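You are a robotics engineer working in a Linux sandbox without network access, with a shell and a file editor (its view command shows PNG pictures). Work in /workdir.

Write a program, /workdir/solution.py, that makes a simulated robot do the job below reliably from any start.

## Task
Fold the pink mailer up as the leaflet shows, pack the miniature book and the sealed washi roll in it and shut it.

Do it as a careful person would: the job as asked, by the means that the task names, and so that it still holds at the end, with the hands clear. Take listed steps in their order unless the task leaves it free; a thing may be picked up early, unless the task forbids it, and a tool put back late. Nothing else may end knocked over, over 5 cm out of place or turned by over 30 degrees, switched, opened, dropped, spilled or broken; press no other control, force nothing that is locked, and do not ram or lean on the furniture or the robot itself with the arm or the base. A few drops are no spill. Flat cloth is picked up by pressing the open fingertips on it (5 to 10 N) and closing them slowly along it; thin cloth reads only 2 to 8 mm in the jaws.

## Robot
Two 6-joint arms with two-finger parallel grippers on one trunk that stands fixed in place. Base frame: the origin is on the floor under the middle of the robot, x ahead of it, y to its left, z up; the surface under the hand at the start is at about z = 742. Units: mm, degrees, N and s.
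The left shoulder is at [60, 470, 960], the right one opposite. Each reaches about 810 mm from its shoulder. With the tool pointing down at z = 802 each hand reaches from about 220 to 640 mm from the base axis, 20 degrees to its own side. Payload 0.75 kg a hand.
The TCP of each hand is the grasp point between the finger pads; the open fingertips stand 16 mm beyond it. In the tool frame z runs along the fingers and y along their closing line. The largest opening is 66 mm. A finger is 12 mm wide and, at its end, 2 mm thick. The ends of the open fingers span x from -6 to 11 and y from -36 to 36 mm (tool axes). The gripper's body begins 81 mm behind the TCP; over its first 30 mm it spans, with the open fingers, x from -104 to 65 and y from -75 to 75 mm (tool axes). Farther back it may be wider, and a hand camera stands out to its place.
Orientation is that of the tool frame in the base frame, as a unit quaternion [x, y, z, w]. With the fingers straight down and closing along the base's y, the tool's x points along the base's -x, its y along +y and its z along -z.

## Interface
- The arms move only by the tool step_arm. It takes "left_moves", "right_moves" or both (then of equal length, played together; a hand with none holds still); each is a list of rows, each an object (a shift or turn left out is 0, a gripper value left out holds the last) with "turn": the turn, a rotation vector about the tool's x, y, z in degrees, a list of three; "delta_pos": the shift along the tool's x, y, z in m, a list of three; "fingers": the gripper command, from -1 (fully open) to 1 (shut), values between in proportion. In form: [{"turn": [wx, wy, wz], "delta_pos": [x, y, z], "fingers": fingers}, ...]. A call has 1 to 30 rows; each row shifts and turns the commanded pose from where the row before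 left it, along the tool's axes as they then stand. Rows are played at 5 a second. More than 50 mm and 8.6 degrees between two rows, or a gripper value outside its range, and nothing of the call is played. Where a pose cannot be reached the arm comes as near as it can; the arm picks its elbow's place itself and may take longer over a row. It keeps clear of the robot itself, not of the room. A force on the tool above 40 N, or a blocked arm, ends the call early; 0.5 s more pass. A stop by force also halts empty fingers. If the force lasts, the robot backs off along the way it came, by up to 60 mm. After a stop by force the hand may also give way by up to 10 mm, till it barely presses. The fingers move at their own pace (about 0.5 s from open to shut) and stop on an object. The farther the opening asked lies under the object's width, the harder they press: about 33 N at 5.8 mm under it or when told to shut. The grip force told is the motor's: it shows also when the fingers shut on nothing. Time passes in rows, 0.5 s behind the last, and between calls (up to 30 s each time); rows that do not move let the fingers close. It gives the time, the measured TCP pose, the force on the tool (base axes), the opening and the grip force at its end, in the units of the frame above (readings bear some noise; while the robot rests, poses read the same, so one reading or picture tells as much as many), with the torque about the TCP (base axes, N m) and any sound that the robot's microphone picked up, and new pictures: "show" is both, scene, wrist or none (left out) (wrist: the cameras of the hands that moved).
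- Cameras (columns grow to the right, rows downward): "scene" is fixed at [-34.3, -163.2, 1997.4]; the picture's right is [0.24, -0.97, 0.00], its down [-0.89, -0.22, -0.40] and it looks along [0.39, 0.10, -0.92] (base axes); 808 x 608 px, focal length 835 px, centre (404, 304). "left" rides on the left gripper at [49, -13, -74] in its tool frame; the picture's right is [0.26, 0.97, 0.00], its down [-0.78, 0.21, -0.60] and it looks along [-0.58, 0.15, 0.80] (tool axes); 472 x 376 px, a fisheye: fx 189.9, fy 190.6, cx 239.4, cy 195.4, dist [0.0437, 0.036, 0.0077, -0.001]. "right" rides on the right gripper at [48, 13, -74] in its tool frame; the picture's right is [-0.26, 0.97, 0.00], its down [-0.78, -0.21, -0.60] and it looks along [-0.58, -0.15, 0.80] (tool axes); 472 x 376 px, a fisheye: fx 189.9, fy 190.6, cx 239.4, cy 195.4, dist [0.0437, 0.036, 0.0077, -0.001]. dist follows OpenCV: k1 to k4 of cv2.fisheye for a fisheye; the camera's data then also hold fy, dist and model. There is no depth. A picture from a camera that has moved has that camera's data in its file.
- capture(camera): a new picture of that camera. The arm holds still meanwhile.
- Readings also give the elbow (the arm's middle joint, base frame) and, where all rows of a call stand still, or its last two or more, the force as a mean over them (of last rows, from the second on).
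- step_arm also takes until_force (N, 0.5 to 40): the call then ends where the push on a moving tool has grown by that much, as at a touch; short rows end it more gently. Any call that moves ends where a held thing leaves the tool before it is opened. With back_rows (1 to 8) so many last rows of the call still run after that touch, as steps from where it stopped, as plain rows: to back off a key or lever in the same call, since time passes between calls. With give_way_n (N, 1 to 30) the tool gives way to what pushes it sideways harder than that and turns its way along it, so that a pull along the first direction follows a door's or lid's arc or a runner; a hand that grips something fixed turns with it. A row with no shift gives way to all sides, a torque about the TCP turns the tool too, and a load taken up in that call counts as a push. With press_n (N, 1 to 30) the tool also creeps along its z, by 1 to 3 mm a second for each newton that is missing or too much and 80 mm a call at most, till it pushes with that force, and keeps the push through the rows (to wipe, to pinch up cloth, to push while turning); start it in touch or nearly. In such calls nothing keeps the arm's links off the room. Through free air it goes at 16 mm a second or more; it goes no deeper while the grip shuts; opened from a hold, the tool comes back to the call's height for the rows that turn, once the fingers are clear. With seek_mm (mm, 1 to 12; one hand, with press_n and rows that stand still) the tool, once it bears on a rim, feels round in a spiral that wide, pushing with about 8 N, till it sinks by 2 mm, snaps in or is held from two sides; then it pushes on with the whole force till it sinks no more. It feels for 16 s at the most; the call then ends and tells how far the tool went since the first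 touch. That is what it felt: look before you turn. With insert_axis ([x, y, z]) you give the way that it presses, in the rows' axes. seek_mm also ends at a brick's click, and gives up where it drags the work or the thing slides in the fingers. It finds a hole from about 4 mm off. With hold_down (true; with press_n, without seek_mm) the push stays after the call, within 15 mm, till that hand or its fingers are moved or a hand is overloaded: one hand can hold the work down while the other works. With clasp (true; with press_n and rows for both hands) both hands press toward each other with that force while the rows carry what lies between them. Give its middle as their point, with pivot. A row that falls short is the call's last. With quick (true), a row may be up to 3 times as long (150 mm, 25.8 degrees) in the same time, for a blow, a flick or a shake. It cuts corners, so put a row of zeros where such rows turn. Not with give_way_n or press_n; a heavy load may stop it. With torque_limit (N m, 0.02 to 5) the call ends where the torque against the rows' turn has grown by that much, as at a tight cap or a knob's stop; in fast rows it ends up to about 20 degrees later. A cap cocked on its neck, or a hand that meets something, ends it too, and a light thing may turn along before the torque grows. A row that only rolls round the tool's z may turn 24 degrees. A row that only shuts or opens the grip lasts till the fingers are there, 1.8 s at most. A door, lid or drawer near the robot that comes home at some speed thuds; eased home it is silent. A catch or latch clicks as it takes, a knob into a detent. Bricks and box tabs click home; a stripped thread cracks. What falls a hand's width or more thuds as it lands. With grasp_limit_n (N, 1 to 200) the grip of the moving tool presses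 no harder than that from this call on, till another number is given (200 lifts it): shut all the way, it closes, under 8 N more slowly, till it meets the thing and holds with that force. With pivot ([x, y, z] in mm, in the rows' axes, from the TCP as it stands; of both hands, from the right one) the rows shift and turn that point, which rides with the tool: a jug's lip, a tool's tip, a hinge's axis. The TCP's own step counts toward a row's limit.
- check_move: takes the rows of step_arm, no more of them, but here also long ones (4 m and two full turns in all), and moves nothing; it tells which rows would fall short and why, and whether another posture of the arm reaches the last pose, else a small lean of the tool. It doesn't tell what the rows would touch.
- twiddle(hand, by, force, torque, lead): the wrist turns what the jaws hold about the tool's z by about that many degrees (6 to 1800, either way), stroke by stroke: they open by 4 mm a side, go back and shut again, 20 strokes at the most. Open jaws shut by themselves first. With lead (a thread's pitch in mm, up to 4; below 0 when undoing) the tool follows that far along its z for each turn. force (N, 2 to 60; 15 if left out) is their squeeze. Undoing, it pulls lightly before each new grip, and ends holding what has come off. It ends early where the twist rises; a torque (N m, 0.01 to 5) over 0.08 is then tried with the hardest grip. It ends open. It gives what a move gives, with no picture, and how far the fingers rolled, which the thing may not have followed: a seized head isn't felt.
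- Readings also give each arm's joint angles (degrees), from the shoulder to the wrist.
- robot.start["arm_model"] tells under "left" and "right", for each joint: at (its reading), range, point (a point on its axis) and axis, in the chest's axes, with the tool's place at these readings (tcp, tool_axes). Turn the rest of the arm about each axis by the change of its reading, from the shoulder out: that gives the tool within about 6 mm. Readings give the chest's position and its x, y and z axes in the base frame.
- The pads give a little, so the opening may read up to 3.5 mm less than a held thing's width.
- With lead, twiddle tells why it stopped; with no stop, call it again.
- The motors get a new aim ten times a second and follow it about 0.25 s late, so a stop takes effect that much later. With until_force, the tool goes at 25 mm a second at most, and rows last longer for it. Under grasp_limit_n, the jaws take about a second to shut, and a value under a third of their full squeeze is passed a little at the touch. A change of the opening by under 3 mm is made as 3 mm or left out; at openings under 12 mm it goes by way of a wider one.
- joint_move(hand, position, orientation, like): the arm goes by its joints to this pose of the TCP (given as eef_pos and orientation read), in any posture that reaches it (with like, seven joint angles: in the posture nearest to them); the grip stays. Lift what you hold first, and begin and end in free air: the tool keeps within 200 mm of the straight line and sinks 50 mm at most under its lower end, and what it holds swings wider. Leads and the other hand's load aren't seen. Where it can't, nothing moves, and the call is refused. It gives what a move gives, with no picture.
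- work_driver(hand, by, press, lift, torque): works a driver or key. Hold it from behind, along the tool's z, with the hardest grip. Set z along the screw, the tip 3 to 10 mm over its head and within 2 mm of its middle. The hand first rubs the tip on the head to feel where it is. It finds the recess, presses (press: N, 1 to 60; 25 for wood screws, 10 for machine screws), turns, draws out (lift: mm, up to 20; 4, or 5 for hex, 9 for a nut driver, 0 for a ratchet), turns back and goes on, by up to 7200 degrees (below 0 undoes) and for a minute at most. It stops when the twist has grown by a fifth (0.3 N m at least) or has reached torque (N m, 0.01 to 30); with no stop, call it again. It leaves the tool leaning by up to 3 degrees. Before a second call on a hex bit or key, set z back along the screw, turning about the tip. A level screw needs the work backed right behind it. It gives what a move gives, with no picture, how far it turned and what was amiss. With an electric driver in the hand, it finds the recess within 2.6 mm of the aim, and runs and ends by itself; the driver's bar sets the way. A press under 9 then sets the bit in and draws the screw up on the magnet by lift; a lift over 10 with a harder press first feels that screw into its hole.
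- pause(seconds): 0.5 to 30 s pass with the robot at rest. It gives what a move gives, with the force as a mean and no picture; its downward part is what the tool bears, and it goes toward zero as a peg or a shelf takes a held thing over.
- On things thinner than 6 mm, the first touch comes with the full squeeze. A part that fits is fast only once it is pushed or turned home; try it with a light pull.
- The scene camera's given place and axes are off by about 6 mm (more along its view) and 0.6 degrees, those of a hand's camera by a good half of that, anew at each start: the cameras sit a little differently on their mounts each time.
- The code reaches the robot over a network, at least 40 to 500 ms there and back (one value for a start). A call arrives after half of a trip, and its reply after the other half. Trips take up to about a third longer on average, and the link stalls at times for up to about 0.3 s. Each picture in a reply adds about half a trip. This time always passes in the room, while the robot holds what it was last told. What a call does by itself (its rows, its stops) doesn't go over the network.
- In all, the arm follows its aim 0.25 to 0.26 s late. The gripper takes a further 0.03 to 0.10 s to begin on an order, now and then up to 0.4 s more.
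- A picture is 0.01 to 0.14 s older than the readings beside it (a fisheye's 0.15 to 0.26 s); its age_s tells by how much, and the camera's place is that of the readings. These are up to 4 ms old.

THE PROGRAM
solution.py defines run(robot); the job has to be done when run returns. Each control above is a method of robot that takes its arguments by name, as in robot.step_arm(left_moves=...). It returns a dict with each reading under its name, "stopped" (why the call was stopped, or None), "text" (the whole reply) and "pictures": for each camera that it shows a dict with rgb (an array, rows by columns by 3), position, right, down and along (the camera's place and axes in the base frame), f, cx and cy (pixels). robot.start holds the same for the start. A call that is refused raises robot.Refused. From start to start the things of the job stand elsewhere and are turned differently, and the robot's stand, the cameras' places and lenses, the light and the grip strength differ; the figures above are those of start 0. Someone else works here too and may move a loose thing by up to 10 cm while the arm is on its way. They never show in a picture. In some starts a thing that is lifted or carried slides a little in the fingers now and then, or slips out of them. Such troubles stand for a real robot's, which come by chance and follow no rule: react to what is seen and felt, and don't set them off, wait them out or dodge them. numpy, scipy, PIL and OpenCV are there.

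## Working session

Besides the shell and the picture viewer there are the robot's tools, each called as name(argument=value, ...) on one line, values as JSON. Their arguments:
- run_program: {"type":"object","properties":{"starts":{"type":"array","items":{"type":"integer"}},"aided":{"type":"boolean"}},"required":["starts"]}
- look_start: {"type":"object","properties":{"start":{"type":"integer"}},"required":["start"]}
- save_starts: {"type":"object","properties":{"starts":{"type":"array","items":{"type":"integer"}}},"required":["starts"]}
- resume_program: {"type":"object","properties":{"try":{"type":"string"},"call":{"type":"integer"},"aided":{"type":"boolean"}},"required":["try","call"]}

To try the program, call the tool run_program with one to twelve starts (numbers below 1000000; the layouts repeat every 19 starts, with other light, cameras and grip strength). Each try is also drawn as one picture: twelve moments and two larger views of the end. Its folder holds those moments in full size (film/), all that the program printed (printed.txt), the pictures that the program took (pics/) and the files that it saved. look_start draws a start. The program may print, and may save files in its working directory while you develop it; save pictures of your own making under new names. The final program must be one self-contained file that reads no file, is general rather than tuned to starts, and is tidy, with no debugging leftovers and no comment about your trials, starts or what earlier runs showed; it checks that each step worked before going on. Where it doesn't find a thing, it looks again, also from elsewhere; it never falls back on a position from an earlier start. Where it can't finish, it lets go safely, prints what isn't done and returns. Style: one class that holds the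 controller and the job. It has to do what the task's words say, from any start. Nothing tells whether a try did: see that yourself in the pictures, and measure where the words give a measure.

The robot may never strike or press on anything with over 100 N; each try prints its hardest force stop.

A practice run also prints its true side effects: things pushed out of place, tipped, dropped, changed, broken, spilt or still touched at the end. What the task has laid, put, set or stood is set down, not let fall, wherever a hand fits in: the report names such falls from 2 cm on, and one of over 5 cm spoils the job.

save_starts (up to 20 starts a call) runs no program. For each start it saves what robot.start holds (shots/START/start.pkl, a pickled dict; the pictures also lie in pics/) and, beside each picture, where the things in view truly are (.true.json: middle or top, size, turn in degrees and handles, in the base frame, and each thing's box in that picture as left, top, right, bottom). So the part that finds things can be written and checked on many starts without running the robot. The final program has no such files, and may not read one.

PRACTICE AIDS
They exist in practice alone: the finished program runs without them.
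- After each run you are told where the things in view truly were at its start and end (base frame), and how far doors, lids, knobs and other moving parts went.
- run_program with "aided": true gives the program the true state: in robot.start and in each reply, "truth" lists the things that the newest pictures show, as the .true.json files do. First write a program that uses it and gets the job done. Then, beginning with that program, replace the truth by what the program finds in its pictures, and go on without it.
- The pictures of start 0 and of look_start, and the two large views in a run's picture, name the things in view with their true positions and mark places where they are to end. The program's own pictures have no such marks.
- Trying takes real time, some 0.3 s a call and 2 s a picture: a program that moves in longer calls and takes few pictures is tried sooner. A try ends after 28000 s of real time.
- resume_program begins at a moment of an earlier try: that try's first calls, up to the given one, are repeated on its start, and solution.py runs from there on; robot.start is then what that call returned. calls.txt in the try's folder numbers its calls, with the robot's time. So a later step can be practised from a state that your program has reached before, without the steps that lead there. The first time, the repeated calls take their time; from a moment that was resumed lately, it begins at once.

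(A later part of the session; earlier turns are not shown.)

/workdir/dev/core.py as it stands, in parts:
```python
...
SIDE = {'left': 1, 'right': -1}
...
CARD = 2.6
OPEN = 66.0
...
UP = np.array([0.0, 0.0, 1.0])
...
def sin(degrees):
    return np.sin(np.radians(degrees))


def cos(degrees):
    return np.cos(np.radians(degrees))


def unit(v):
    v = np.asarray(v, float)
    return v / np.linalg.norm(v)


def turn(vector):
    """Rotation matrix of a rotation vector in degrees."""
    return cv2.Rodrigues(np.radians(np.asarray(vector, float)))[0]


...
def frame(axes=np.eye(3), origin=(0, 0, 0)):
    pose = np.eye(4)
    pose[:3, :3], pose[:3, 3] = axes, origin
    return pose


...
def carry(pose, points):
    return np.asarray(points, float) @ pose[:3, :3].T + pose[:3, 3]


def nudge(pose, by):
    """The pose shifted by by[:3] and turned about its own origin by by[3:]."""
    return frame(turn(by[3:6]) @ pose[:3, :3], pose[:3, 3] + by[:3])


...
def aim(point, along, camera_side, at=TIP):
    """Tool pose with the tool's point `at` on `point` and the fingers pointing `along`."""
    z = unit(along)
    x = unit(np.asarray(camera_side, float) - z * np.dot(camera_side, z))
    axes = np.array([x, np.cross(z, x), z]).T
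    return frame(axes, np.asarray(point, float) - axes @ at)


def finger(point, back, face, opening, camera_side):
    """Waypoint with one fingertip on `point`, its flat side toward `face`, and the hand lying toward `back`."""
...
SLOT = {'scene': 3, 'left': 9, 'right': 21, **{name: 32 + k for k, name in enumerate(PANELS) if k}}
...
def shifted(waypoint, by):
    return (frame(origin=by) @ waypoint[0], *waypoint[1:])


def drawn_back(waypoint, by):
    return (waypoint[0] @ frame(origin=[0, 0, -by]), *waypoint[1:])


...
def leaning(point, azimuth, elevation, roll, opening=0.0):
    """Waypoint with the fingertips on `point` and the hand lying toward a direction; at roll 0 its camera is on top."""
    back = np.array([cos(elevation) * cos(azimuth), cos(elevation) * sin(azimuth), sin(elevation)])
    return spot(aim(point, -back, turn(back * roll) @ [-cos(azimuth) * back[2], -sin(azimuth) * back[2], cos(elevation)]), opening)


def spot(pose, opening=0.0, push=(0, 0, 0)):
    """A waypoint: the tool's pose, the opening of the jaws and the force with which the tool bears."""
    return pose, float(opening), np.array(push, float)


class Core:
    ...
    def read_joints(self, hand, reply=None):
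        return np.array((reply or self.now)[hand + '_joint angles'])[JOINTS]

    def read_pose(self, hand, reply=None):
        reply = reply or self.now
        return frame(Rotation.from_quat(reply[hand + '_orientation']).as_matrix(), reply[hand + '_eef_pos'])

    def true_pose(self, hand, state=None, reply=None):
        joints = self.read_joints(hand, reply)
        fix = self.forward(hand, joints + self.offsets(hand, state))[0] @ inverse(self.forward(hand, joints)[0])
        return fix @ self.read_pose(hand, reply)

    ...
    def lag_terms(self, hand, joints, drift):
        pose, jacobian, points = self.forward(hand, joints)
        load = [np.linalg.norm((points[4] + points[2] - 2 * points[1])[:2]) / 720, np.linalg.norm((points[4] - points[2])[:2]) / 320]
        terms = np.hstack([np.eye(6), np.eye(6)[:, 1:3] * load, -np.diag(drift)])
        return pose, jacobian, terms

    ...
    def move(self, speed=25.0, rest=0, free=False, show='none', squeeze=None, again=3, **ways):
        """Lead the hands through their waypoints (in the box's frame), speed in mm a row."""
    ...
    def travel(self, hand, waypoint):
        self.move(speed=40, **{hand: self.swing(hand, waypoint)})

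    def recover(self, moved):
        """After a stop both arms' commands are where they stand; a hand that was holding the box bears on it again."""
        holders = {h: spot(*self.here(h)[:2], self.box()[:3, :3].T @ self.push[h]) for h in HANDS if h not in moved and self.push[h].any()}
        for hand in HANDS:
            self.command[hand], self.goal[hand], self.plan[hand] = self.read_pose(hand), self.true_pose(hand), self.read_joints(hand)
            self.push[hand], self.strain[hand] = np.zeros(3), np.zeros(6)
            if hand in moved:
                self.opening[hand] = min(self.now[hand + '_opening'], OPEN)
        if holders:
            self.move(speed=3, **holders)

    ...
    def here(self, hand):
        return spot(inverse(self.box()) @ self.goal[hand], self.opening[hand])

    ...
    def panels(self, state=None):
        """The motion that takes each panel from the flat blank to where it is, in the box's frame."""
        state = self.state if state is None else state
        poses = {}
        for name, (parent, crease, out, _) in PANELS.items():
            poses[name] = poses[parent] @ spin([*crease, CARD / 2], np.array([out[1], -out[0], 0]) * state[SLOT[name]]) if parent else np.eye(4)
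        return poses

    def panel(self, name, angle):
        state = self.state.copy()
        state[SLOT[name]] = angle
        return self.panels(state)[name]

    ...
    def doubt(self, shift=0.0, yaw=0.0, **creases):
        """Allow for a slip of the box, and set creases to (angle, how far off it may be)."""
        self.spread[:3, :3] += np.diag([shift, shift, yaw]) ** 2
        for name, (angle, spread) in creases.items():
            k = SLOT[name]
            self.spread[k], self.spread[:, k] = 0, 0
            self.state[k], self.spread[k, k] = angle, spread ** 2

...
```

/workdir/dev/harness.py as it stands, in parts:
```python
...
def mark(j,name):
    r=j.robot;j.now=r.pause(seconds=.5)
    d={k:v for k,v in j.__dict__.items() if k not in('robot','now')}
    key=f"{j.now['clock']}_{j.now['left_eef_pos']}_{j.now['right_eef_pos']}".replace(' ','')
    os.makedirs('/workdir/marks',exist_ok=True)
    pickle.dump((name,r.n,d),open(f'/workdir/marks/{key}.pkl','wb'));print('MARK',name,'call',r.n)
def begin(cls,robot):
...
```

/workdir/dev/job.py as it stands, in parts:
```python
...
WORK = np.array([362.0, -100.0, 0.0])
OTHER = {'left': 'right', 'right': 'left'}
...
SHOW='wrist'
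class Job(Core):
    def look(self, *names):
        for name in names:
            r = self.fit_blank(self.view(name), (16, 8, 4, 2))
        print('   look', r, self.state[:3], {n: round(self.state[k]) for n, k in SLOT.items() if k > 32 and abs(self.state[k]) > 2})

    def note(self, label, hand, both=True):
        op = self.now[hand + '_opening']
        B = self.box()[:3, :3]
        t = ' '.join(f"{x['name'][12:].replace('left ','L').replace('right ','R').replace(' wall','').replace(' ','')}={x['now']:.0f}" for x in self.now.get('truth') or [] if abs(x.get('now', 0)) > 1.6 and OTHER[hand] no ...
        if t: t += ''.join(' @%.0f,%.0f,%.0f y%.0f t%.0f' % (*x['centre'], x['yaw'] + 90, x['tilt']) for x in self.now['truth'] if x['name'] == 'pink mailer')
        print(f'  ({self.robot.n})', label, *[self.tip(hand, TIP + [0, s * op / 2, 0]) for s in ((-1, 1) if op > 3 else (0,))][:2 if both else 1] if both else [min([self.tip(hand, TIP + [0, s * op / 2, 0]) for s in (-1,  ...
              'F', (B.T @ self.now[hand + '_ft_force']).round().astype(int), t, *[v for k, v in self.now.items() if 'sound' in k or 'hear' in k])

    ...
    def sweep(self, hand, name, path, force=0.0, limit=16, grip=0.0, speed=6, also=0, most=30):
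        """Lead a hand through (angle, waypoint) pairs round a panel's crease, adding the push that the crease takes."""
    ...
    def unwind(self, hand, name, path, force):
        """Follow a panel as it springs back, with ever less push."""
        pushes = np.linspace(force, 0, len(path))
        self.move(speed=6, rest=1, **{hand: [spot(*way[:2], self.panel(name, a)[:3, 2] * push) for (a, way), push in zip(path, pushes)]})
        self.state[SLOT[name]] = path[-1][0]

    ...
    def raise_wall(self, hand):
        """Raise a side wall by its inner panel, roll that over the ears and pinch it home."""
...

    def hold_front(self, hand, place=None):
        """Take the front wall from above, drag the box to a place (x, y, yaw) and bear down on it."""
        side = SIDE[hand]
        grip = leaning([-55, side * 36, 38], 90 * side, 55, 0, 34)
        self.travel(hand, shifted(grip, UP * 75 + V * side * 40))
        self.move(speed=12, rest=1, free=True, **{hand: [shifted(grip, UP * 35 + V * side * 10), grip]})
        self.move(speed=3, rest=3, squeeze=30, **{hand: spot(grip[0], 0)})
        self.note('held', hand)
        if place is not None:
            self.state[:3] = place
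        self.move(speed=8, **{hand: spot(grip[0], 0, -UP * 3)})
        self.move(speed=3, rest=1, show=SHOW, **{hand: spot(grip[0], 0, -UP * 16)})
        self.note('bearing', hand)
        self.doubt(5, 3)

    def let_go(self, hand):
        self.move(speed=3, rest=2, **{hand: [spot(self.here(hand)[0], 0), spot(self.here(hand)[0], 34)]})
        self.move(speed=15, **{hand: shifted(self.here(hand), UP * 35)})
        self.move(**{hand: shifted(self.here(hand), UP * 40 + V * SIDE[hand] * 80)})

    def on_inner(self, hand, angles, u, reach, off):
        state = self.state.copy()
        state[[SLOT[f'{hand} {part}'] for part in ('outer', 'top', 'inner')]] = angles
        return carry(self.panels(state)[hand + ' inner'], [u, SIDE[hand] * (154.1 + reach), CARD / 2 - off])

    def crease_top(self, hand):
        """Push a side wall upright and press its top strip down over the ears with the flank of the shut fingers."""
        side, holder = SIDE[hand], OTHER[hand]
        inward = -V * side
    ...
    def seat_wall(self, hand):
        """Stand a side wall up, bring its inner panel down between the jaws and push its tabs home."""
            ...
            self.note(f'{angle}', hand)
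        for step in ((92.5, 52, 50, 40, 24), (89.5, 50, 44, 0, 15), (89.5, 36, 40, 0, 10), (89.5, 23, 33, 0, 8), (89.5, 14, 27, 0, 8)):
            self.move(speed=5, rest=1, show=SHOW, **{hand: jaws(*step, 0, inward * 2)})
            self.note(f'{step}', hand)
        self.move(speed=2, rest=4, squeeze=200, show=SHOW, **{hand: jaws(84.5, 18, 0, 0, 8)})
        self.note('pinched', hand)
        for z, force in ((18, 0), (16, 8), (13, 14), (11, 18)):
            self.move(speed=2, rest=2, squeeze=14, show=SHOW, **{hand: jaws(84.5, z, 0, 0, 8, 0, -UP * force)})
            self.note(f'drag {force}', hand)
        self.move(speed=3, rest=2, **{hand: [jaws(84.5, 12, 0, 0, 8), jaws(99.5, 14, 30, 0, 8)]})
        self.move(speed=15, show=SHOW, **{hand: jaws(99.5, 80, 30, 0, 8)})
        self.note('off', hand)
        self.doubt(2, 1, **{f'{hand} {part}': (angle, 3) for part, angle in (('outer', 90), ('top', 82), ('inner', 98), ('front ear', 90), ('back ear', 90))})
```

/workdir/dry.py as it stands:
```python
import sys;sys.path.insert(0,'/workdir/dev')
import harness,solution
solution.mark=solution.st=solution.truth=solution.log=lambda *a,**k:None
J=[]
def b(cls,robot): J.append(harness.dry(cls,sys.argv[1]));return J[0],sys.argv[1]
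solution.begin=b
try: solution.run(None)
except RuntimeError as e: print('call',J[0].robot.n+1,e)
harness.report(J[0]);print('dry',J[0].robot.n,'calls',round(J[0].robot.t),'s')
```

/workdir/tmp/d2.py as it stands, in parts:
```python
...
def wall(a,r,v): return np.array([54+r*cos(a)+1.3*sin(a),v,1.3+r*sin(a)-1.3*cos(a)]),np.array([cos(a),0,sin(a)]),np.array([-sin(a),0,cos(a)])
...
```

```bash
cd /workdir
python3 - <<'E'
s=open('dev/core.py').read()
old=s[s.index("            self.command[hand], self.goal[hand], self.plan[hand] = self.read_pose(hand)"):s.index("            self.push[hand], self.strain[hand] = np.zeros(3), np.zeros(6)")]
s=s.replace(old,"""            self.goal[hand], self.plan[hand], self.drift[hand] = self.true_pose(hand), self.read_joints(hand), np.zeros(6)
            _, jacobian, terms = self.lag_terms(hand, self.plan[hand], self.drift[hand])
            self.command[hand] = nudge(self.read_pose(hand), -jacobian @ terms @ self.lag[hand])
            self.lag_spread[hand][:6, :6] += np.eye(6) * 0.1 ** 2
""")
open('dev/core.py','w').write(s)
s=open('dev/job.py').read()
s=s.replace("""            self.note(f'drag {force}', hand)
""","""            self.note(f'drag {force}', hand)
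            if 'click' in self.now.get('heard', ''):
                break
""")
s=s.replace("OTHER[hand] not in x['name'])","OTHER[hand] not in x['name'] and not ('ear' in x['name'] and 87<x['now']<95))")
open('dev/job.py','w').write(s)
E
cat > solution.py <<'E'
import sys; sys.path.insert(0,'/workdir/dev')
from job import *
from harness import *
def run(robot):
    j,at=begin(Job,robot)
    if at=='ltop':
        j.seat_wall('left')
        mark(j,'lwall');at='lwall'
    if at=='lwall':
        j.move(left=shifted(j.here('left'),UP*20+V*60))
        j.let_go('right');j.look('left','right')
        j.hold_front('left',WORK+[0,30,0]);j.look('right')
        j.raise_wall('right')
        j.crease_top('right')
        mark(j,'rtop');at='rtop'
    if at=='rtop':
        j.seat_wall('right')
        mark(j,'rwall');at='rwall'
E
python3 dry.py ltop | grep -v '^  (' | tail -4
```

```text
330 [ 10  57 104 232 158 229  25  31  69 152]
331 [ 10  57 104 230 158 217  25  36  69 119]
CARD 
dry 342 calls 148 s
```

resume_program(try="runs/051_start10", call=272, aided=true)

```text
start 10: the program ran to its end; ended at 721 s after 79 calls; force stops 0; side effects: mailer front is still touched; mailer left roll is still touched; picture: runs/056_start10/film.png
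truly, at the start (base frame, mm): pink mailer middle [316.0, 61.0, 743.0], turned -92.0 degrees; miniature book middle [476.0, -193.0, 751.0], turned 166.0 degrees; pink mailer inside top [320.0, 61.0, 745.0], turned -92.0 degrees; sealed washi roll middle [553.0, 236.0, 750.0], turned -68.0 degrees; pink mailer left inner wall middle [322.0, 244.0, 743.0], turned to 0.0 degrees (shut 90.0, open 0.0); pink mailer left wall top middle [321.0, 212.0, 743.0], turned to 0.0 degrees (shut 90.0, open 0.0); pink mailer left back ear middle [402.0, 167.0, 743.0], turned to 0.0 degrees (shut 90.0, open 0.0); pink mailer left outer wall middle [320.0, 179.0, 743.0], turned to -0.0 degrees (shut 90.0, open 0.0); folded blue t-shirt middle [369.0, 420.0, 773.0], turned -89.0 degrees; pink mailer left lid wing middle [485.0, 154.0, 743.0], turned to 0.0 degrees (shut 90.0, open 0.0); pink mailer left front ear middle [238.0, 172.0, 743.0], turned to -0.0 degrees (shut 90.0, open 0.0); folded blue t-shirt middle [379.0, 424.0, 752.0], turned -91.0 degrees; pink mailer right wall top middle [311.0, -90.0, 743.0], turned to 0.0 degrees (shut 90.0, open 0.0); pink mailer right inner wall middle [310.0, -122.0, 743.0], turned to 0.0 degrees (shut 90.0, open 0.0); pink mailer right outer wall middle [312.0, -57.0, 743.0], turned to -0.0 degrees (shut 90.0, open 0.0); pink mailer right back ear middle [395.0, -50.0, 743.0], turned to 0.0 degrees (shut 90.0, open 0.0)
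truly, at the end (base frame, mm): pink mailer middle [363.0, -64.0, 744.0], turned -88.0 degrees; miniature book middle [274.0, -433.0, 749.0], turned -180.0 degrees; pink mailer inside top [367.0, -64.0, 745.0], turned -88.0 degrees; sealed washi roll middle [553.0, 236.0, 750.0], turned -68.0 degrees; pink mailer right wall top middle [367.0, -149.0, 803.0], turned to 80.8 degrees (shut 90.0, open 0.0); pink mailer front wall middle [309.0, -67.0, 773.0], turned to 89.6 degrees (shut 90.0, open 0.0); pink mailer right inner wall middle [367.0, -146.0, 775.0], turned to 98.4 degrees (shut 90.0, open 0.0); pink mailer right outer wall middle [367.0, -153.0, 773.0], turned to 89.6 degrees (shut 90.0, open 0.0); pink mailer left inner wall middle [360.0, 17.0, 775.0], turned to 98.4 degrees (shut 90.0, open 0.0); pink mailer left wall top middle [360.0, 21.0, 803.0], turned to 80.8 degrees (shut 90.0, open 0.0); pink mailer right lid wing middle [423.0, -160.0, 855.0], turned to 1.3 degrees (shut 90.0, open 0.0); pink mailer right front ear middle [337.0, -151.0, 772.0], turned to 89.5 degrees (shut 90.0, open 0.0); pink mailer left outer wall middle [360.0, 24.0, 773.0], turned to 89.6 degrees (shut 90.0, open 0.0); pink mailer left back ear middle [390.0, 22.0, 772.0], turned to 89.5 degrees (shut 90.0, open 0.0); pink mailer lid middle [419.0, -62.0, 855.0], turned to -0.4 degrees (shut 90.0, open 0.0); pink mailer back wall middle [418.0, -62.0, 773.0], turned to 89.1 degrees (shut 90.0, open 0.0)
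truly, parts that move: pink mailer left inner wall turns from 90 (shut) to 0 (open) degrees: 0 at the start, 0 to 109.1 on the way, 98.4 at the end; pink mailer left wall top turns from 90 (shut) to 0 (open) degrees: 0 at the start, 0 to 98.7 on the way, 80.8 at the end; pink mailer left back ear turns from 90 (shut) to 0 (open) degrees: 0 at the start, 0 to 93.9 on the way, 89.5 at the end; pink mailer left outer wall turns from 90 (shut) to 0 (open) degrees: -0 at the start, -0 to 90.5 on the way, 89.6 at the end; pink mailer left lid wing turns from 90 (shut) to 0 (open) degrees: 0 at the start, 0 to 0.3 on the way, 0.2 at the end; pink mailer left front ear turns from 90 (shut) to 0 (open) degrees: -0 at the start, -0 to 93.1 on the way, 89.5 at the end; pink mailer right wall top turns from 90 (shut) to 0 (open) degrees: 0 at the start, -1.9 to 93.2 on the way, 80.8 at the end; pink mailer right inner wall turns from 90 (shut) to 0 (open) degrees: 0 at the start, 0 to 109.4 on the way, 98.4 at the end
outer=91 Rbackear=95 front=90 Rfrontear=95 @362,-66,743 y2 t0
  (327) (90, 75, 45) [ -1.1 -72.1  61.4] op 0.0 F [-2 -6 21] Rwalltop=93 Router=91 Rinner=38 Rbackear=95 Rfrontear=95 front=90 @362,-66,743 y2 t0
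  (329) rest [   3.7 -179.7  101. ] op 0.0 F [ 3  1 -5] front=90 Rwalltop=49 Rinner=38 Router=50 back=88 @362,-66,744 y2 t0
MARK rtop call 330
  (333) 55 [  27.3 -125.5   69.8] [ -27.3 -128.    41.4] op 61.7 F [-3 -4  1] Rwalltop=49 Rinner=38 Router=63 front=90 @362,-66,744 y2 t0
  (334) 72 [ 25.2 -99.9  78. ] [ -28.4 -111.4   49.8] op 61.7 F [-2 -4  0] Rwalltop=49 Rinner=38 Router=79 front=90 @362,-66,744 y2 t0
  (335) 90 [ 23.4 -74.8  78.4] [-28.  -98.9  52.6] op 62.4 F [ -4 -11   3] Rwalltop=49 Rinner=38 Router=90 front=90 @362,-66,744 y2 t0
  (336) (92.5, 52, 50, 40, 24) [ 12.5 -56.3  63.1] [-17.3 -95.1  50.3] op 50.6 F [-4 -7  2] Rwalltop=58 Rinner=41 Router=90 front=90 @363,-65,744 y3 t0
  (337) (89.5, 50, 44, 0, 15) [ -2.6 -44.   50.4] [ -2.7 -89.4  50.5] op 45.4 F [-3 -5  0] Rinner=47 Rwalltop=66 Router=90 front=90 @363,-64,744 y3 t0
  (338) (89.5, 36, 40, 0, 10) [  0.3 -50.5  37.2] [  0.2 -88.9  37.2] op 38.4 F [-3 -6  3] Rinner=55 Rwalltop=77 Router=90 front=90 @363,-64,744 y3 t0
STOPPED stopped in row 4 (right hand): the held thing left the tool; the commanded pose is now the measured one
  (341) (89.5, 23, 33, 0, 8) [  1.3 -56.6  22.9] [  1.6 -88.9  22.9] op 32.3 F [-1 -6  3] Rinner=62 Router=90 Rwalltop=88 front=90 back=88 @364,-64,744 y3 t0
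STOPPED stopped in row 3 (right hand): the held thing left the tool; the commanded pose is now the measured one
  (344) (89.5, 14, 27, 0, 8) [  3.3 -63.1  16.1] [  3.4 -88.3  16. ] op 25.2 F [ 0 -4  6] Rinner=68 Router=90 Rwalltop=93 front=90 back=88 @364,-63,744 y3 t0
  (345) pinched [  2.4 -79.5  18.2] [  2.6 -88.1  18.3] op 8.6 F [ 4  3 -3] Rinner=109 Router=90 Rwalltop=71 front=90 @364,-64,744 y3 t0
  (346) drag 0 [  1.9 -79.7  18.2] [  2.1 -88.5  18.2] op 8.8 F [ 3  3 -4] Rinner=109 Router=90 Rwalltop=71 front=90 @364,-64,744 y3 t0
  (347) drag 8 [  1.6 -79.9  17.3] [  1.8 -88.7  17.4] op 8.8 F [ 2  3 14] Rinner=104 Router=90 Rwalltop=76 front=90 @363,-64,743 y3 t0
  <348> heard: click, click
  (348) drag 14 [  0.9 -80.2  12.1] [  1.  -89.   12.1] op 8.8 F [ 3  3 17] Router=90 Rinner=99 Rwalltop=81 front=90 back=89 @363,-64,743 y3 t0 click, click
  (350) off [  0.2 -70.   78. ] [  0.1 -99.8  78.1] op 29.8 F [ 0  0 -4] Rwalltop=81 front=90 Rinner=98 Router=90 @363,-64,744 y2 t0
MARK rwall call 351
```

```bash
cd /workdir && head -42 runs/056_start10/printed.txt | cut -c1-150
```

```text
RESUME ltop 0.3
  (275) 55 [-27.8 129.1  44.1] [ 26.8 126.7  72.3] op 61.5 F [-2  7  2] Lwalltop=50 Linner=16 front=90 Louter=54 back=85 @362,-97,744 y2 t0
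  (276) 72 [-27.8 112.3  53. ] [ 25.7 101.1  81.1] op 61.5 F [-1  5  1] Lwalltop=50 Linner=16 front=90 Louter=71 back=85 @362,-97,744 y2 t0
  (277) 90 [-27.5  92.2  55.8] [23.1 69.  82. ] op 61.5 F [-2  8  4] Lwalltop=50 Linner=16 front=90 Louter=90 back=85 @362,-97,744 y2 t0
  (278) (92.5, 52, 50, 40, 24) [-18.1  91.   54.4] [12.3 51.6 68.3] op 51.7 F [-3  8  1] Lwalltop=66 Linner=18 front=90 Louter=90 back=85 @363,-97,743
  (279) (89.5, 50, 44, 0, 15) [-3.3 86.8 52.6] [-3.5 43.8 53. ] op 43.0 F [-2  8  1] Lwalltop=82 Linner=24 Louter=90 front=90 back=85 @363,-97,744 y1 
  (280) (89.5, 36, 40, 0, 10) [-3.  86.8 40.7] [-3.2 46.3 41.2] op 40.5 F [-3 10  4] Lwalltop=93 Linner=29 Louter=90 front=90 back=85 @363,-97,743 y1 
STOPPED stopped in row 4 (left hand): the held thing left the tool; the commanded pose is now the measured one
  (283) (89.5, 23, 33, 0, 8) [-2.3 86.6 25.6] [-2.4 55.5 25.7] op 31.1 F [-2  0  3] Linner=50 Louter=90 Lwalltop=98 front=90 back=86 @363,-97,743 y1 t
  (284) (89.5, 14, 27, 0, 8) [-1.1 86.1 18.5] [-1.2 60.9 18.6] op 25.2 F [ 0 -2  7] Linner=60 Louter=90 Lwalltop=99 front=90 back=86 @364,-98,743 y1 t
  (285) pinched [-1.  86.1 20.5] [-1.1 77.7 20.5] op 8.4 F [ 3 -7 -1] Linner=109 Louter=90 Lwalltop=71 front=90 back=86 @364,-98,744 y1 t0
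  (286) drag 0 [-1.1 86.2 20.5] [-1.2 77.8 20.5] op 8.4 F [ 3 -8 -1] Linner=109 Louter=90 Lwalltop=71 front=90 back=86 @364,-98,744 y1 t0
  (287) drag 8 [-0.9 86.4 20.5] [-1.  78.  20.6] op 8.4 F [ 3 -6 15] Linner=108 Louter=90 Lwalltop=72 front=90 back=86 @364,-98,743 y1 t0
  <288> heard: click, click
  (288) drag 14 [-0.8 86.3 19.6] [-0.9 77.7 19.7] op 8.6 F [ 0 -2 22] Linner=100 Louter=90 Lwalltop=81 front=90 back=87 @364,-98,743 y1 t0 click, clic
  (290) off [-0.9 99.8 73. ] [-1.1 70.2 72.6] op 29.6 F [ 0  0 -4] Lwalltop=81 front=90 Linner=98 Louter=90 back=88 @364,-98,744 y1 t0
MARK lwall call 291
   look (71, 0.95) [ 361.2 -100.3    0.8] {'front': 86, 'back': 86, 'left front ear': 90, 'left back ear': 90, 'left outer': 90, 'left top': 82, 'left
  (301) held [-53.9  36.6  37.7] op 2.1 F [-3  4  2] 
  (303) bearing [-56.3  35.3  37.9] op 2.1 F [ 2 -4 21] front=90 Linner=98 Lwalltop=81 Louter=90 back=88 @361,-68,744 y1 t1
   look (81, 0.69) [361.3 -69.4  -2. ] {'front': 86, 'back': 86, 'left front ear': 90, 'left back ear': 90, 'left outer': 90, 'left top': 82, 'left in
  (310) low 16.7 [  16.1 -178.5   11.5] [  -6.9 -212.4    3.3] op 41.8 F [ -8 -14  12] Rinner=13 Rwalltop=-2 front=90 back=88 @361,-67,744 y1 t0
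  (311) [10.  0. 19.] [  17.7 -169.6   33.4] [  -4.  -203.    24.9] op 40.7 F [-1 -6 -1] Rinner=32 front=90 Rwalltop=3 back=88 @361,-66,744 y2 t0
  (312) [22.  1. 19.] [  15.7 -153.    58.7] [  -5.4 -185.8   50.1] op 39.9 F [ 0 -2 -4] Rinner=41 front=90 Rwalltop=10 Router=7 @361,-66,744 y2 t0
  (313) [35.  5. 20.] [  13.2 -131.7   82.3] [  -7.7 -164.7   73.1] op 40.1 F [ 0 -2 -4] Rinner=45 front=90 Rwalltop=12 Router=21 @361,-66,744 y2 t0
  (314) [48. 11. 22.] [  7.9 -98.8 104. ] [  -8.4 -133.7   92.8] op 40.1 F [ 0 -2 -3] Rinner=47 front=90 Rwalltop=12 Router=40 @361,-66,744 y2 t0
  (315) [60 13 45] [ -1.4 -68.7 104.4] [  -8.8 -101.2   96.1] op 34.4 F [-4 -6  2] Rinner=57 front=90 Rwalltop=13 Router=55 @361,-66,744 y2 t0
  (316) [76 13 55] [ -7.4 -37.5  95.9] [ -9.5 -68.5  90.8] op 31.5 F [-3 -5  2] Rinner=63 front=90 Rwalltop=13 Router=73 @361,-66,744 y2 t0
  (317) [89 13 65] [-10.7 -18.5  79.1] [-10.4 -47.   76.2] op 28.6 F [-3 -5  2] Rinner=73 front=90 Rwalltop=12 Router=86 @361,-66,744 y2 t0
  (319) rest [   9.  -121.9  131.9] [  -6.6 -151.5  123.1] op 34.6 F [-1  0 -4] front=90 Rinner=37 back=88 Router=41 @361,-66,744 y2 t0
  (323) (60, 3, 40) [   1.9 -122.3   62.7] op 0.0 F [-1 -1 -4] Rinner=37 Router=61 front=90 @361,-66,744 y2 t0
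  (324) (76, 6, 42) [   0.7 -101.7   70.6] op 0.0 F [-1 -2 -4] Rinner=37 Router=79 front=90 @361,-66,744 y2 t0
  (325) (90, 10, 45) [  0.3 -85.4  71. ] op 0.0 F [-5 -8  8] Rwalltop=11 Rinner=42 Router=91 front=90 @361,-66,743 y2 t0
  (326) (90, 35, 50) [ -1.  -74.8  66.5] op 0.0 F [-1 -4 11] Rwalltop=48 Rinner=54 Router=91 Rbackear=95 front=90 Rfrontear=95 @362,-66,743 y2 t0
  (327) (90, 75, 45) [ -1.1 -72.1  61.4] op 0.0 F [-2 -6 21] Rwalltop=93 Router=91 Rinner=38 Rbackear=95 Rfrontear=95 front=90 @362,-66,743 y2 t0
  (329) rest [   3.7 -179.7  101. ] op 0.0 F [ 3  1 -5] front=90 Rwalltop=49 Rinner=38 Router=50 back=88 @362,-66,744 y2 t0
MARK rtop call 330
  (333) 55 [  27.3 -125.5   69.8] [ -27.3 -128.    41.4] op 61.7 F [-3 -4  1] Rwalltop=49 Rinner=38 Router=63 front=90 @362,-66,744 y2 t0
  (334) 72 [ 25.2 -99.9  78. ] [ -28.4 -111.4   49.8] op 61.7 F [-2 -4  0] Rwalltop=49 Rinner=38 Router=79 front=90 @362,-66,744 y2 t0
  (335) 90 [ 23.4 -74.8  78.4] [-28.  -98.9  52.6] op 62.4 F [ -4 -11   3] Rwalltop=49 Rinner=38 Router=90 front=90 @362,-66,744 y2 t0
  (336) (92.5, 52, 50, 40, 24) [ 12.5 -56.3  63.1] [-17.3 -95.1  50.3] op 50.6 F [-4 -7  2] Rwalltop=58 Rinner=41 Router=90 front=90 @363,-65,744 y3 t
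  (337) (89.5, 50, 44, 0, 15) [ -2.6 -44.   50.4] [ -2.7 -89.4  50.5] op 45.4 F [-3 -5  0] Rinner=47 Rwalltop=66 Router=90 front=90 @363,-64,744 y3 t0
```

```bash
cd /workdir
cat >> dev/job.py <<'E'

    def crease_tuck(self, hand, end=135):
        """Take the tuck flap by its side and roll it round its crease."""
        side = SIDE[hand]

        def grip(angle, opening, v=58):
            pose = self.panel('tuck', angle) @ aim([244, side * v, CARD / 2], [-sin(15), -side * cos(15), 0], U)
            return spot(pose, opening)

        self.travel(hand, drawn_back(grip(0, 50), 70))
        self.move(speed=12, rest=1, free=True, show=SHOW, **{hand: grip(0, 50)})
        self.note('at', hand)
        self.move(speed=3, rest=4, squeeze=200, show=SHOW, **{hand: grip(0, 0)})
        self.note('shut', hand)
        for a in np.linspace(0, end, 4)[:-1]:
            self.move(speed=10, rest=1, show=SHOW, **{hand: [grip(b, 0) for b in a + np.linspace(0, end / 3, 4)[1:]]})
            self.note(f'{a}', hand)
        rest = 0.6 * (end - 15)
        self.move(speed=12, rest=1, show=SHOW, **{hand: [grip(a, 0) for a in np.linspace(end, rest, 4)[1:]]})
        self.note('back', hand)
        self.move(speed=4, rest=2, **{hand: grip(rest, 24)})
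        self.move(speed=15, show=SHOW, **{hand: drawn_back(grip(rest, 24), 110)})
        self.note('off', hand)
        self.doubt(2, 1, tuck=(rest, 8), lid=(0, 5))

    def crease_wing(self, hand, end=145):
        """Lead the shut fingertips round a wing's crease."""
        name, side = hand + ' wing', SIDE[hand]

        def prod(angle, off=2.0):
            return angle, leaning(carry(self.panel(name, angle), [160, side * 113, CARD / 2 - off]), 90 * side, 15, 180)

        start = prod(0, 22)[1]
        self.travel(hand, drawn_back(start, 50))
        self.move(speed=12, rest=1, free=True, **{hand: start})
        self.sweep(hand, name, [prod(a) for a in np.linspace(10, end, 8)], 1, limit=5)
        rest = 0.6 * (end - 15)
        self.unwind(hand, name, [prod(a) for a in np.linspace(end, rest, 4)[1:]], 2)
        self.move(speed=15, show=SHOW, **{hand: drawn_back(self.here(hand), 70)})
        self.note('off', hand)
        self.doubt(2, 1, lid=(0, 5), **{name: (rest, 8)})

    def on_lid(self, lid, tuck, name, u, off):
        state = self.state.copy()
        state[SLOT['lid']], state[SLOT['tuck']] = lid, tuck
        return carry(self.panels(state)[name], [u, 0, CARD / 2 - off])

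    def shut_lid(self, hand):
        """Straddle the fold between lid and tuck, and lead the tuck in behind the front wall."""
        side = SIDE[hand]

        def roof(lid, tuck, reach, push=0, off=2.0):
            front, corner = self.on_lid(lid, tuck, 'tuck', 217.6 + reach, off), self.on_lid(lid, tuck, 'lid', 217.6, off)
            hinge = self.on_lid(lid, tuck, 'lid', 113, off)
            lean = lid * 0.45
            back = np.array([-sin(lean), 0, cos(lean)])
            across = np.array([cos(lean), 0, sin(lean)])
            rear = corner + (hinge - corner) * max(0, ((front - corner) @ back) / ((hinge - corner) @ back))
            opening = min((rear - front) @ across + 1, OPEN)
            return spot(*finger(front, turn(across * -side * 20) @ back, across, opening, -V * side)[:2], -UP * push)

        tuck = self.state[SLOT['tuck']]
        start = roof(0, tuck, 40)
        start = spot(frame(origin=U * (OPEN - start[1]) / 2) @ start[0], OPEN)
        self.travel(hand, shifted(start, UP * 40))
        self.move(speed=10, rest=1, free=True, **{hand: shifted(start, UP * 12)})
        for lid, tuck, reach, push in ((0, 95, 42, 2), (3, 115, 42, 3), (18, 116, 38, 4), (33, 116, 34, 4), (48, 116, 30, 4), (60, 116, 26, 4), (69, 112, 22, 4)):
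            self.move(speed=6, rest=1, show=SHOW, **{hand: roof(lid, tuck, reach, push)})
            self.note(f'{lid} {tuck}', hand)
E
python3 - <<'E'
s=open('/workdir/dev/job.py').read()
s=s.replace("and not ('ear' in x['name'] and 87<x['now']<95))","and not ('ear' in x['name'] and 87<x['now']<95) and not (self.state[SLOT['right inner']]>90 and 'wall' in x['name']))")
s=s.replace("and OTHER[hand] not in x['name']","and (OTHER[hand] not in x['name'] or 'wing' in x['name'])")
open('/workdir/dev/job.py','w').write(s)
E
cat > solution.py <<'E'
import sys; sys.path.insert(0,'/workdir/dev')
from job import *
from harness import *
def run(robot):
    j,at=begin(Job,robot)
    if at=='rwall':
        j.doubt(2,2,front=(90,1),back=(89,1),lid=(0,2))
        j.move(right=shifted(j.here('right'),UP*30-V*90));j.look('right')
        j.crease_tuck('right')
        mark(j,'tuck');at='tuck'
    if at=='tuck':
        j.crease_wing('right')
        j.let_go('left');j.hold_front('right')
        j.crease_wing('left')
        mark(j,'wings');at='wings'
    if at=='wings':
        j.let_go('right');j.look('left','right')
        j.shut_lid('right')
        mark(j,'entered')
E
python3 dry.py rwall | grep -v '^  (' | cut -c1-200
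```

```text
   look None [361.3 -69.4  -2. ] {'front': 90, 'back': 89, 'left front ear': 90, 'left back ear': 90, 'left outer': 90, 'left top': 82, 'left inner': 98, 'right front ear': 90, 'right back ear': 90, '
   look None [361.3 -69.4  -2. ] {'front': 90, 'back': 89, 'tuck': 72, 'left front ear': 90, 'left back ear': 90, 'left wing': 78, 'left outer': 90, 'left top': 82, 'left inner': 98, 'right front ear'
call 407 OUT OF REACH right [330. -76. 850.] 18.3 [ 61.  20. 113. -40.  21. 175.]
call hands lowL lowR xmin reachL reachR j5L j5R j6L j6R
407 [152  91 130 285 229 219  63  21  28   1]
CARD 376l:tuck=1 380r:right wing=-1 381r:right wing=-0 382r:right wing=-0 383r:right wing=-0 384r:right wing=-0 386r:right wing=-0 387r:right wing=-0 388r:right wing=-0 389r:right wing=-0 390r:right w
dry 406 calls 111 s
```

```bash
cd /workdir && python3 - <<'E'
s=open('/workdir/dev/job.py').read()
s=s.replace("across, opening, -V * side)[:2], -UP * push)","across, opening, V * side)[:2], -UP * push)")
old=s[s.index("    def hold_front(self, hand, place=None):"):s.index("    def on_inner(")]
new='''    def hold_front(self, hand, place=None):
        self.hold(hand, leaning([-55, SIDE[hand] * 36, 38], 90 * SIDE[hand], 55, 0, 34), V * SIDE[hand], place)

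    def hold_side(self, hand, place=None):
        self.hold(hand, leaning([-18, SIDE[hand] * 84.5, 44], 180, 48, 180, 40), unit(V * SIDE[hand] - U), place)

    def hold(self, hand, grip, away, place=None):
        """Take a wall from above, drag the box to a place (x, y, yaw) and bear down on it."""
        self.away = getattr(self, 'away', {})
        self.away[hand] = away
        self.travel(hand, shifted(grip, UP * 70 + away * 60))
        self.move(speed=12, rest=1, free=True, **{hand: [shifted(grip, UP * 32 + away * 8), grip]})
        self.move(speed=3, rest=3, squeeze=30, **{hand: spot(grip[0], 0)})
        self.note('held', hand)
        if place is not None:
            self.state[:3] = place
        self.move(speed=8, **{hand: spot(grip[0], 0, -UP * 3)})
        self.move(speed=3, rest=1, show=SHOW, **{hand: spot(grip[0], 0, -UP * 16)})
        self.note('bearing', hand)
        self.doubt(5, 3)

    def let_go(self, hand):
        away = getattr(self, 'away', {}).get(hand, V * SIDE[hand])
        self.move(speed=3, rest=2, **{hand: [spot(self.here(hand)[0], 0), spot(self.here(hand)[0], 34)]})
        self.move(speed=15, **{hand: shifted(self.here(hand), UP * 32 + away * 8)})
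        self.move(**{hand: shifted(self.here(hand), UP * 38 + away * 70)})

'''
s=s.replace(old,new)
open('/workdir/dev/job.py','w').write(s)
E
cat > solution.py <<'E'
import sys; sys.path.insert(0,'/workdir/dev')
from job import *
from harness import *
def run(robot):
    j,at=begin(Job,robot)
    if at=='rwall':
        j.doubt(2,2,front=(90,1),back=(89,1),lid=(0,2))
        j.move(right=shifted(j.here('right'),UP*30-V*90));j.let_go('left');j.look('left','right')
        j.hold_side('left',[380,-20,0]);j.look('right')
        mark(j,'side');at='side'
    if at=='side':
        j.crease_tuck('right')
        mark(j,'tuck');at='tuck'
    if at=='tuck':
        j.crease_wing('right')
        j.let_go('left');j.hold_side('right')
        j.crease_wing('left')
        mark(j,'wings');at='wings'
    if at=='wings':
        j.let_go('right');j.move(right=shifted(j.here('right'),-V*120));j.look('left','right')
        j.shut_lid('left')
        mark(j,'entered')
E
python3 dry.py rwall | grep -v '^  ' | cut -c1-400
```

```text
call hands lowL lowR xmin reachL reachR j5L j5R j6L j6R
409 [209 100 140 293  13 385  68  38  35  51]
CARD 416l:tuck=6 417l:tuck=5
dry 417 calls 134 s
```

resume_program(try="runs/056_start10", call=351, aided=true)

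```text
start 10: the program ran to its end; ended at 879 s after 76 calls; force stops 0; side effects: mailer flap is still touched; mailer left dust is still touched; mailer lid is still touched; picture: runs/057_start10/film.png
truly, at the start (base frame, mm): pink mailer middle [316.0, 61.0, 743.0], turned -92.0 degrees; miniature book middle [476.0, -193.0, 751.0], turned 166.0 degrees; pink mailer inside top [320.0, 61.0, 745.0], turned -92.0 degrees; sealed washi roll middle [553.0, 236.0, 750.0], turned -68.0 degrees; pink mailer left inner wall middle [322.0, 244.0, 743.0], turned to 0.0 degrees (shut 90.0, open 0.0); pink mailer left wall top middle [321.0, 212.0, 743.0], turned to 0.0 degrees (shut 90.0, open 0.0); pink mailer left back ear middle [402.0, 167.0, 743.0], turned to 0.0 degrees (shut 90.0, open 0.0); pink mailer left outer wall middle [320.0, 179.0, 743.0], turned to -0.0 degrees (shut 90.0, open 0.0); folded blue t-shirt middle [369.0, 420.0, 773.0], turned -89.0 degrees; pink mailer left lid wing middle [485.0, 154.0, 743.0], turned to 0.0 degrees (shut 90.0, open 0.0); pink mailer left front ear middle [238.0, 172.0, 743.0], turned to -0.0 degrees (shut 90.0, open 0.0); folded blue t-shirt middle [379.0, 424.0, 752.0], turned -91.0 degrees; pink mailer right wall top middle [311.0, -90.0, 743.0], turned to 0.0 degrees (shut 90.0, open 0.0); pink mailer right inner wall middle [310.0, -122.0, 743.0], turned to 0.0 degrees (shut 90.0, open 0.0); pink mailer right outer wall middle [312.0, -57.0, 743.0], turned to -0.0 degrees (shut 90.0, open 0.0); pink mailer right back ear middle [395.0, -50.0, 743.0], turned to 0.0 degrees (shut 90.0, open 0.0)
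truly, at the end (base frame, mm): pink mailer middle [309.0, -24.0, 743.0], turned -89.0 degrees; miniature book middle [274.0, -433.0, 749.0], turned -180.0 degrees; pink mailer inside top [313.0, -24.0, 745.0], turned -89.0 degrees; sealed washi roll middle [553.0, 236.0, 750.0], turned -68.0 degrees; pink mailer lid middle [343.0, -23.0, 852.0], turned to 19.2 degrees (shut 90.0, open 0.0); pink mailer tuck flap middle [314.0, -24.0, 877.0], turned to 135.7 degrees (shut 90.0, open 0.0); pink mailer back wall middle [362.0, -23.0, 773.0], turned to 91.3 degrees (shut 90.0, open 0.0); pink mailer left lid wing middle [322.0, 58.0, 845.0], turned to 77.1 degrees (shut 90.0, open 0.0); pink mailer left wall top middle [308.0, 61.0, 803.0], turned to 81.9 degrees (shut 90.0, open 0.0); pink mailer left inner wall middle [308.0, 58.0, 774.0], turned to 97.3 degrees (shut 90.0, open 0.0); pink mailer right lid wing middle [324.0, -107.0, 845.0], turned to 73.7 degrees (shut 90.0, open 0.0); pink mailer left outer wall middle [308.0, 65.0, 773.0], turned to 89.6 degrees (shut 90.0, open 0.0); pink mailer front wall middle [254.0, -24.0, 773.0], turned to 89.4 degrees (shut 90.0, open 0.0); pink mailer right wall top middle [309.0, -109.0, 803.0], turned to 82.2 degrees (shut 90.0, open 0.0); pink mailer right inner wall middle [309.0, -105.0, 774.0], turned to 97.0 degrees (shut 90.0, open 0.0); pink mailer right outer wall middle [309.0, -112.0, 773.0], turned to 89.6 degrees (shut 90.0, open 0.0)
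truly, parts that move: pink mailer left inner wall turns from 90 (shut) to 0 (open) degrees: 0 at the start, 0 to 109.1 on the way, 97.3 at the end; pink mailer left wall top turns from 90 (shut) to 0 (open) degrees: 0 at the start, 0 to 98.7 on the way, 81.9 at the end; pink mailer left back ear turns from 90 (shut) to 0 (open) degrees: 0 at the start, 0 to 93.9 on the way, 89.5 at the end; pink mailer left outer wall turns from 90 (shut) to 0 (open) degrees: -0 at the start, -0 to 90.5 on the way, 89.6 at the end; pink mailer left lid wing turns from 90 (shut) to 0 (open) degrees: 0 at the start, 0 to 140.4 on the way, 77.1 at the end; pink mailer left front ear turns from 90 (shut) to 0 (open) degrees: -0 at the start, -0 to 93.1 on the way, 89.5 at the end; pink mailer right wall top turns from 90 (shut) to 0 (open) degrees: 0 at the start, -1.9 to 93.2 on the way, 82.2 at the end; pink mailer right inner wall turns from 90 (shut) to 0 (open) degrees: 0 at the start, 0 to 109.4 on the way, 97 at the end
0
  (394) held [-20.1 -90.5  43. ] [-20.  -81.9  43. ] op 8.6 F [-1 -5  1] 
  (396) bearing [-19.8 -90.2  42.1] [-19.8 -81.6  42.2] op 8.6 F [ 0  1 22] Rlidwing=74 @379,-19,743 y0 t0
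  (400) 10 f1.0 b0.4 [ 49.2 115.  103.9] F [ 4 -1 -5] Llidwing=10 Rlidwing=74 @379,-19,744 y1 t0
  (401) 29 f1.1 b3.8 [ 38.8 114.8 103.3] F [ 7 -1 -6] Llidwing=17 Rlidwing=74 @378,-18,744 y1 t0
  (402) 49 f2.1 b5.8 [ 30.5 107.6 104.1] F [6 0 0] Llidwing=30 Rlidwing=74 @378,-18,744 y1 t0
  (403) 68 f3.7 b2.0 [ 20.   94.9 104.7] F [ 4  2 -3] Llidwing=58 Rlidwing=74 @377,-18,744 y1 t0
  (404) 87 f4.4 b-1.0 [ 17.2  79.9 106.8] F [-2  5  3] Llidwing=87 Rlidwing=74 @377,-18,744 y1 t0
  (405) 106 f3.9 b0.3 [ 19.4  69.3 106.4] F [-3  4  3] Llidwing=108 Rlidwing=74 lid=3 @378,-19,744 y1 t0
  (406) 126 f4.2 b-2.1 [ 28.4  59.  107.5] F [-5  5  4] Llidwing=129 Rlidwing=74 @378,-19,744 y1 t0
  (407) 145 f1.6 b-0.5 [ 32.9  50.2 104.6] F [-5  4  2] Llidwing=140 lid=-2 Rlidwing=74 @378,-19,744 y1 t0
  (409) off [ 20.4 157.4 123.6] op 0.0 F [ 4 -2 -4] Rlidwing=74 Llidwing=74 @378,-19,744 y1 t0
MARK wings call 410
   look (84, 0.45) [380.6 -19.8   0.4] {'front': 88, 'back': 90, 'tuck': 72, 'left front ear': 90, 'left back ear': 90, 'left wing': 78, 'left outer': 89, 'left top': 80, 'left inner': 98, 'right front ear': 90, 'right back ear': 87, 'right wing': 78, 'right outer': 88, 'right top': 82, 'right inner': 98}
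  (419) 0 95 [ 11.3   0.3 160.9] [ 56.7   0.3 160.7] op 45.4 F [ 7 -8  2] tuckflap=98 lid=3 Llidwing=74 Rlidwing=74 @379,-19,743 y0 t0
  (420) 3 115 [  7.7   0.5 143.4] [ 50.1   0.3 144.2] op 42.4 F [ 7 -7  2] tuckflap=120 lid=7 Llidwing=74 Rlidwing=74 @379,-19,743 y0 t0
  (421) 18 116 [ -5.7   1.5 132.7] [ 31.7   1.5 138.3] op 37.8 F [ 6 -7  2] tuckflap=123 lid=13 Llidwing=74 Rlidwing=74 @378,-18,743 y0 t0
  (422) 33 116 [-14.8   3.  122.4] [ 18.9   3.3 131.8] op 34.9 F [ 6 -6  4] tuckflap=130 lid=20 Llidwing=74 Rlidwing=74 @373,-18,743 y1 t0
STOPPED stopped in row 5 (left hand): the held thing left the tool; the commanded pose is now the measured one
  (424) 48 116 [-31.7   4.3  98.1] [ -1.    4.4 110.3] op 33.0 F [ 2 -2  4] tuckflap=145 lid=18 Llidwing=71 Rlidwing=72 @343,-19,743 y2 t0
  (425) 60 116 [-41.    3.6  81.3] [-11.4   3.9  95.9] op 33.0 F [ 1 -1  5] lid=19 tuckflap=138 Llidwing=71 Rlidwing=72 @326,-21,743 y2 t0
  (426) 69 112 [-45.1   3.1  71.3] [-18.4   3.3  87.3] op 31.1 F [ 1 -2  5] lid=20 tuckflap=140 Llidwing=75 Rlidwing=72 @312,-22,744 y1 t0
MARK entered call 427
```

```bash
cd /workdir && head -30 runs/057_start10/printed.txt | cut -c1-170
```

```text
RESUME rwall 0.3
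   look (132, 0.46) [360.3 -70.9   1. ] {'front': 88, 'back': 90, 'lid': 3, 'left front ear': 90, 'left back ear': 90, 'left outer': 89, 'left top': 81, 'left inner': 98,
  (360) held [-18.1  79.1  43.3] [-18.1  87.5  43.3] op 8.4 F [0 4 1] 
  (362) bearing [-21.5  78.3  43.6] [-21.3  86.7  43.6] op 8.4 F [ 1  3 21] 
   look (142, 0.18) [376.3 -22.6  -1. ] {'front': 88, 'back': 90, 'lid': 3, 'left front ear': 90, 'left back ear': 90, 'left outer': 89, 'left top': 80, 'left inner': 98,
MARK side call 364
  (367) at [ 21.6 -58.1 185.8] [ 71.1 -57.8 188.5] op 49.6 F [-4 -3  1] 
  (368) shut [ 47.6 -57.5 187.9] op 1.9 F [-2 -1  1] lid=2 @376,-18,744 y0 t0
  (369) 0.0 [ 25.8 -57.7 180.5] op 2.1 F [1 0 3] tuckflap=40 lid=6 @377,-18,744 y0 t0
  (370) 45.0 [ 18.9 -57.9 163.4] op 2.1 F [-3 -4  5] tuckflap=86 lid=6 @377,-18,743 y0 t0
  (371) 90.0 [ 28.5 -57.9 148.1] op 1.9 F [-4 -1  6] Rlidwing=-14 tuckflap=133 lid=5 @377,-18,743 y0 t0
  (372) back [ 22.5 -57.6 170.5] op 1.9 F [3 3 0] tuckflap=71 lid=4 @377,-18,743 y0 t0
  (374) off [  -4.  -165.5  168.4] [   2.1 -165.6  191.5] op 23.9 F [ 2  2 -4] tuckflap=70 @377,-18,744 y0 t0
MARK tuck call 375
  (378) 10 f1.0 b3.4 [  52.5 -113.5  107.4] F [ 5  1 -4] Rlidwing=6 @377,-18,744 y0 t0
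  (379) 29 f2.2 b3.2 [  39.9 -111.6  107. ] F [ 6  0 -3] Rlidwing=16 @377,-18,744 y0 t0
  (380) 49 f3.1 b2.8 [  29.7 -104.3  107.8] F [ 6 -2  0] Rlidwing=31 @376,-18,745 y0 t1
  (381) 68 f4.0 b0.2 [ 21.5 -92.4 108.7] F [ 4 -2 -3] Rlidwing=56 @376,-18,745 y0 t1
  (382) 87 f4.0 b-0.9 [ 18.8 -79.9 109.5] F [-2 -4  3] Rlidwing=84 @376,-18,745 y0 t1
  (383) 106 f3.6 b-0.1 [ 20.5 -69.2 109.4] F [-3 -5  3] Rlidwing=109 lid=3 @376,-17,745 y0 t1
  (384) 126 f3.4 b-0.7 [ 27.4 -60.  109.8] F [-4 -5  3] Rlidwing=129 @377,-17,745 y0 t1
  (385) 145 f2.6 b-0.4 [ 33.3 -51.1 108.6] F [-5 -4  2] Rlidwing=141 lid=-3 @377,-17,745 y0 t1
  (387) off [  19.2 -155.4  124.2] op 0.0 F [ 4  1 -4] Rlidwing=74 @377,-17,744 y0 t0
  (394) held [-20.1 -90.5  43. ] [-20.  -81.9  43. ] op 8.6 F [-1 -5  1] 
  (396) bearing [-19.8 -90.2  42.1] [-19.8 -81.6  42.2] op 8.6 F [ 0  1 22] Rlidwing=74 @379,-19,743 y0 t0
  (400) 10 f1.0 b0.4 [ 49.2 115.  103.9] F [ 4 -1 -5] Llidwing=10 Rlidwing=74 @379,-19,744 y1 t0
  (401) 29 f1.1 b3.8 [ 38.8 114.8 103.3] F [ 7 -1 -6] Llidwing=17 Rlidwing=74 @378,-18,744 y1 t0
  (402) 49 f2.1 b5.8 [ 30.5 107.6 104.1] F [6 0 0] Llidwing=30 Rlidwing=74 @378,-18,744 y1 t0
  (403) 68 f3.7 b2.0 [ 20.   94.9 104.7] F [ 4  2 -3] Llidwing=58 Rlidwing=74 @377,-18,744 y1 t0
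  (404) 87 f4.4 b-1.0 [ 17.2  79.9 106.8] F [-2  5  3] Llidwing=87 Rlidwing=74 @377,-18,744 y1 t0
```

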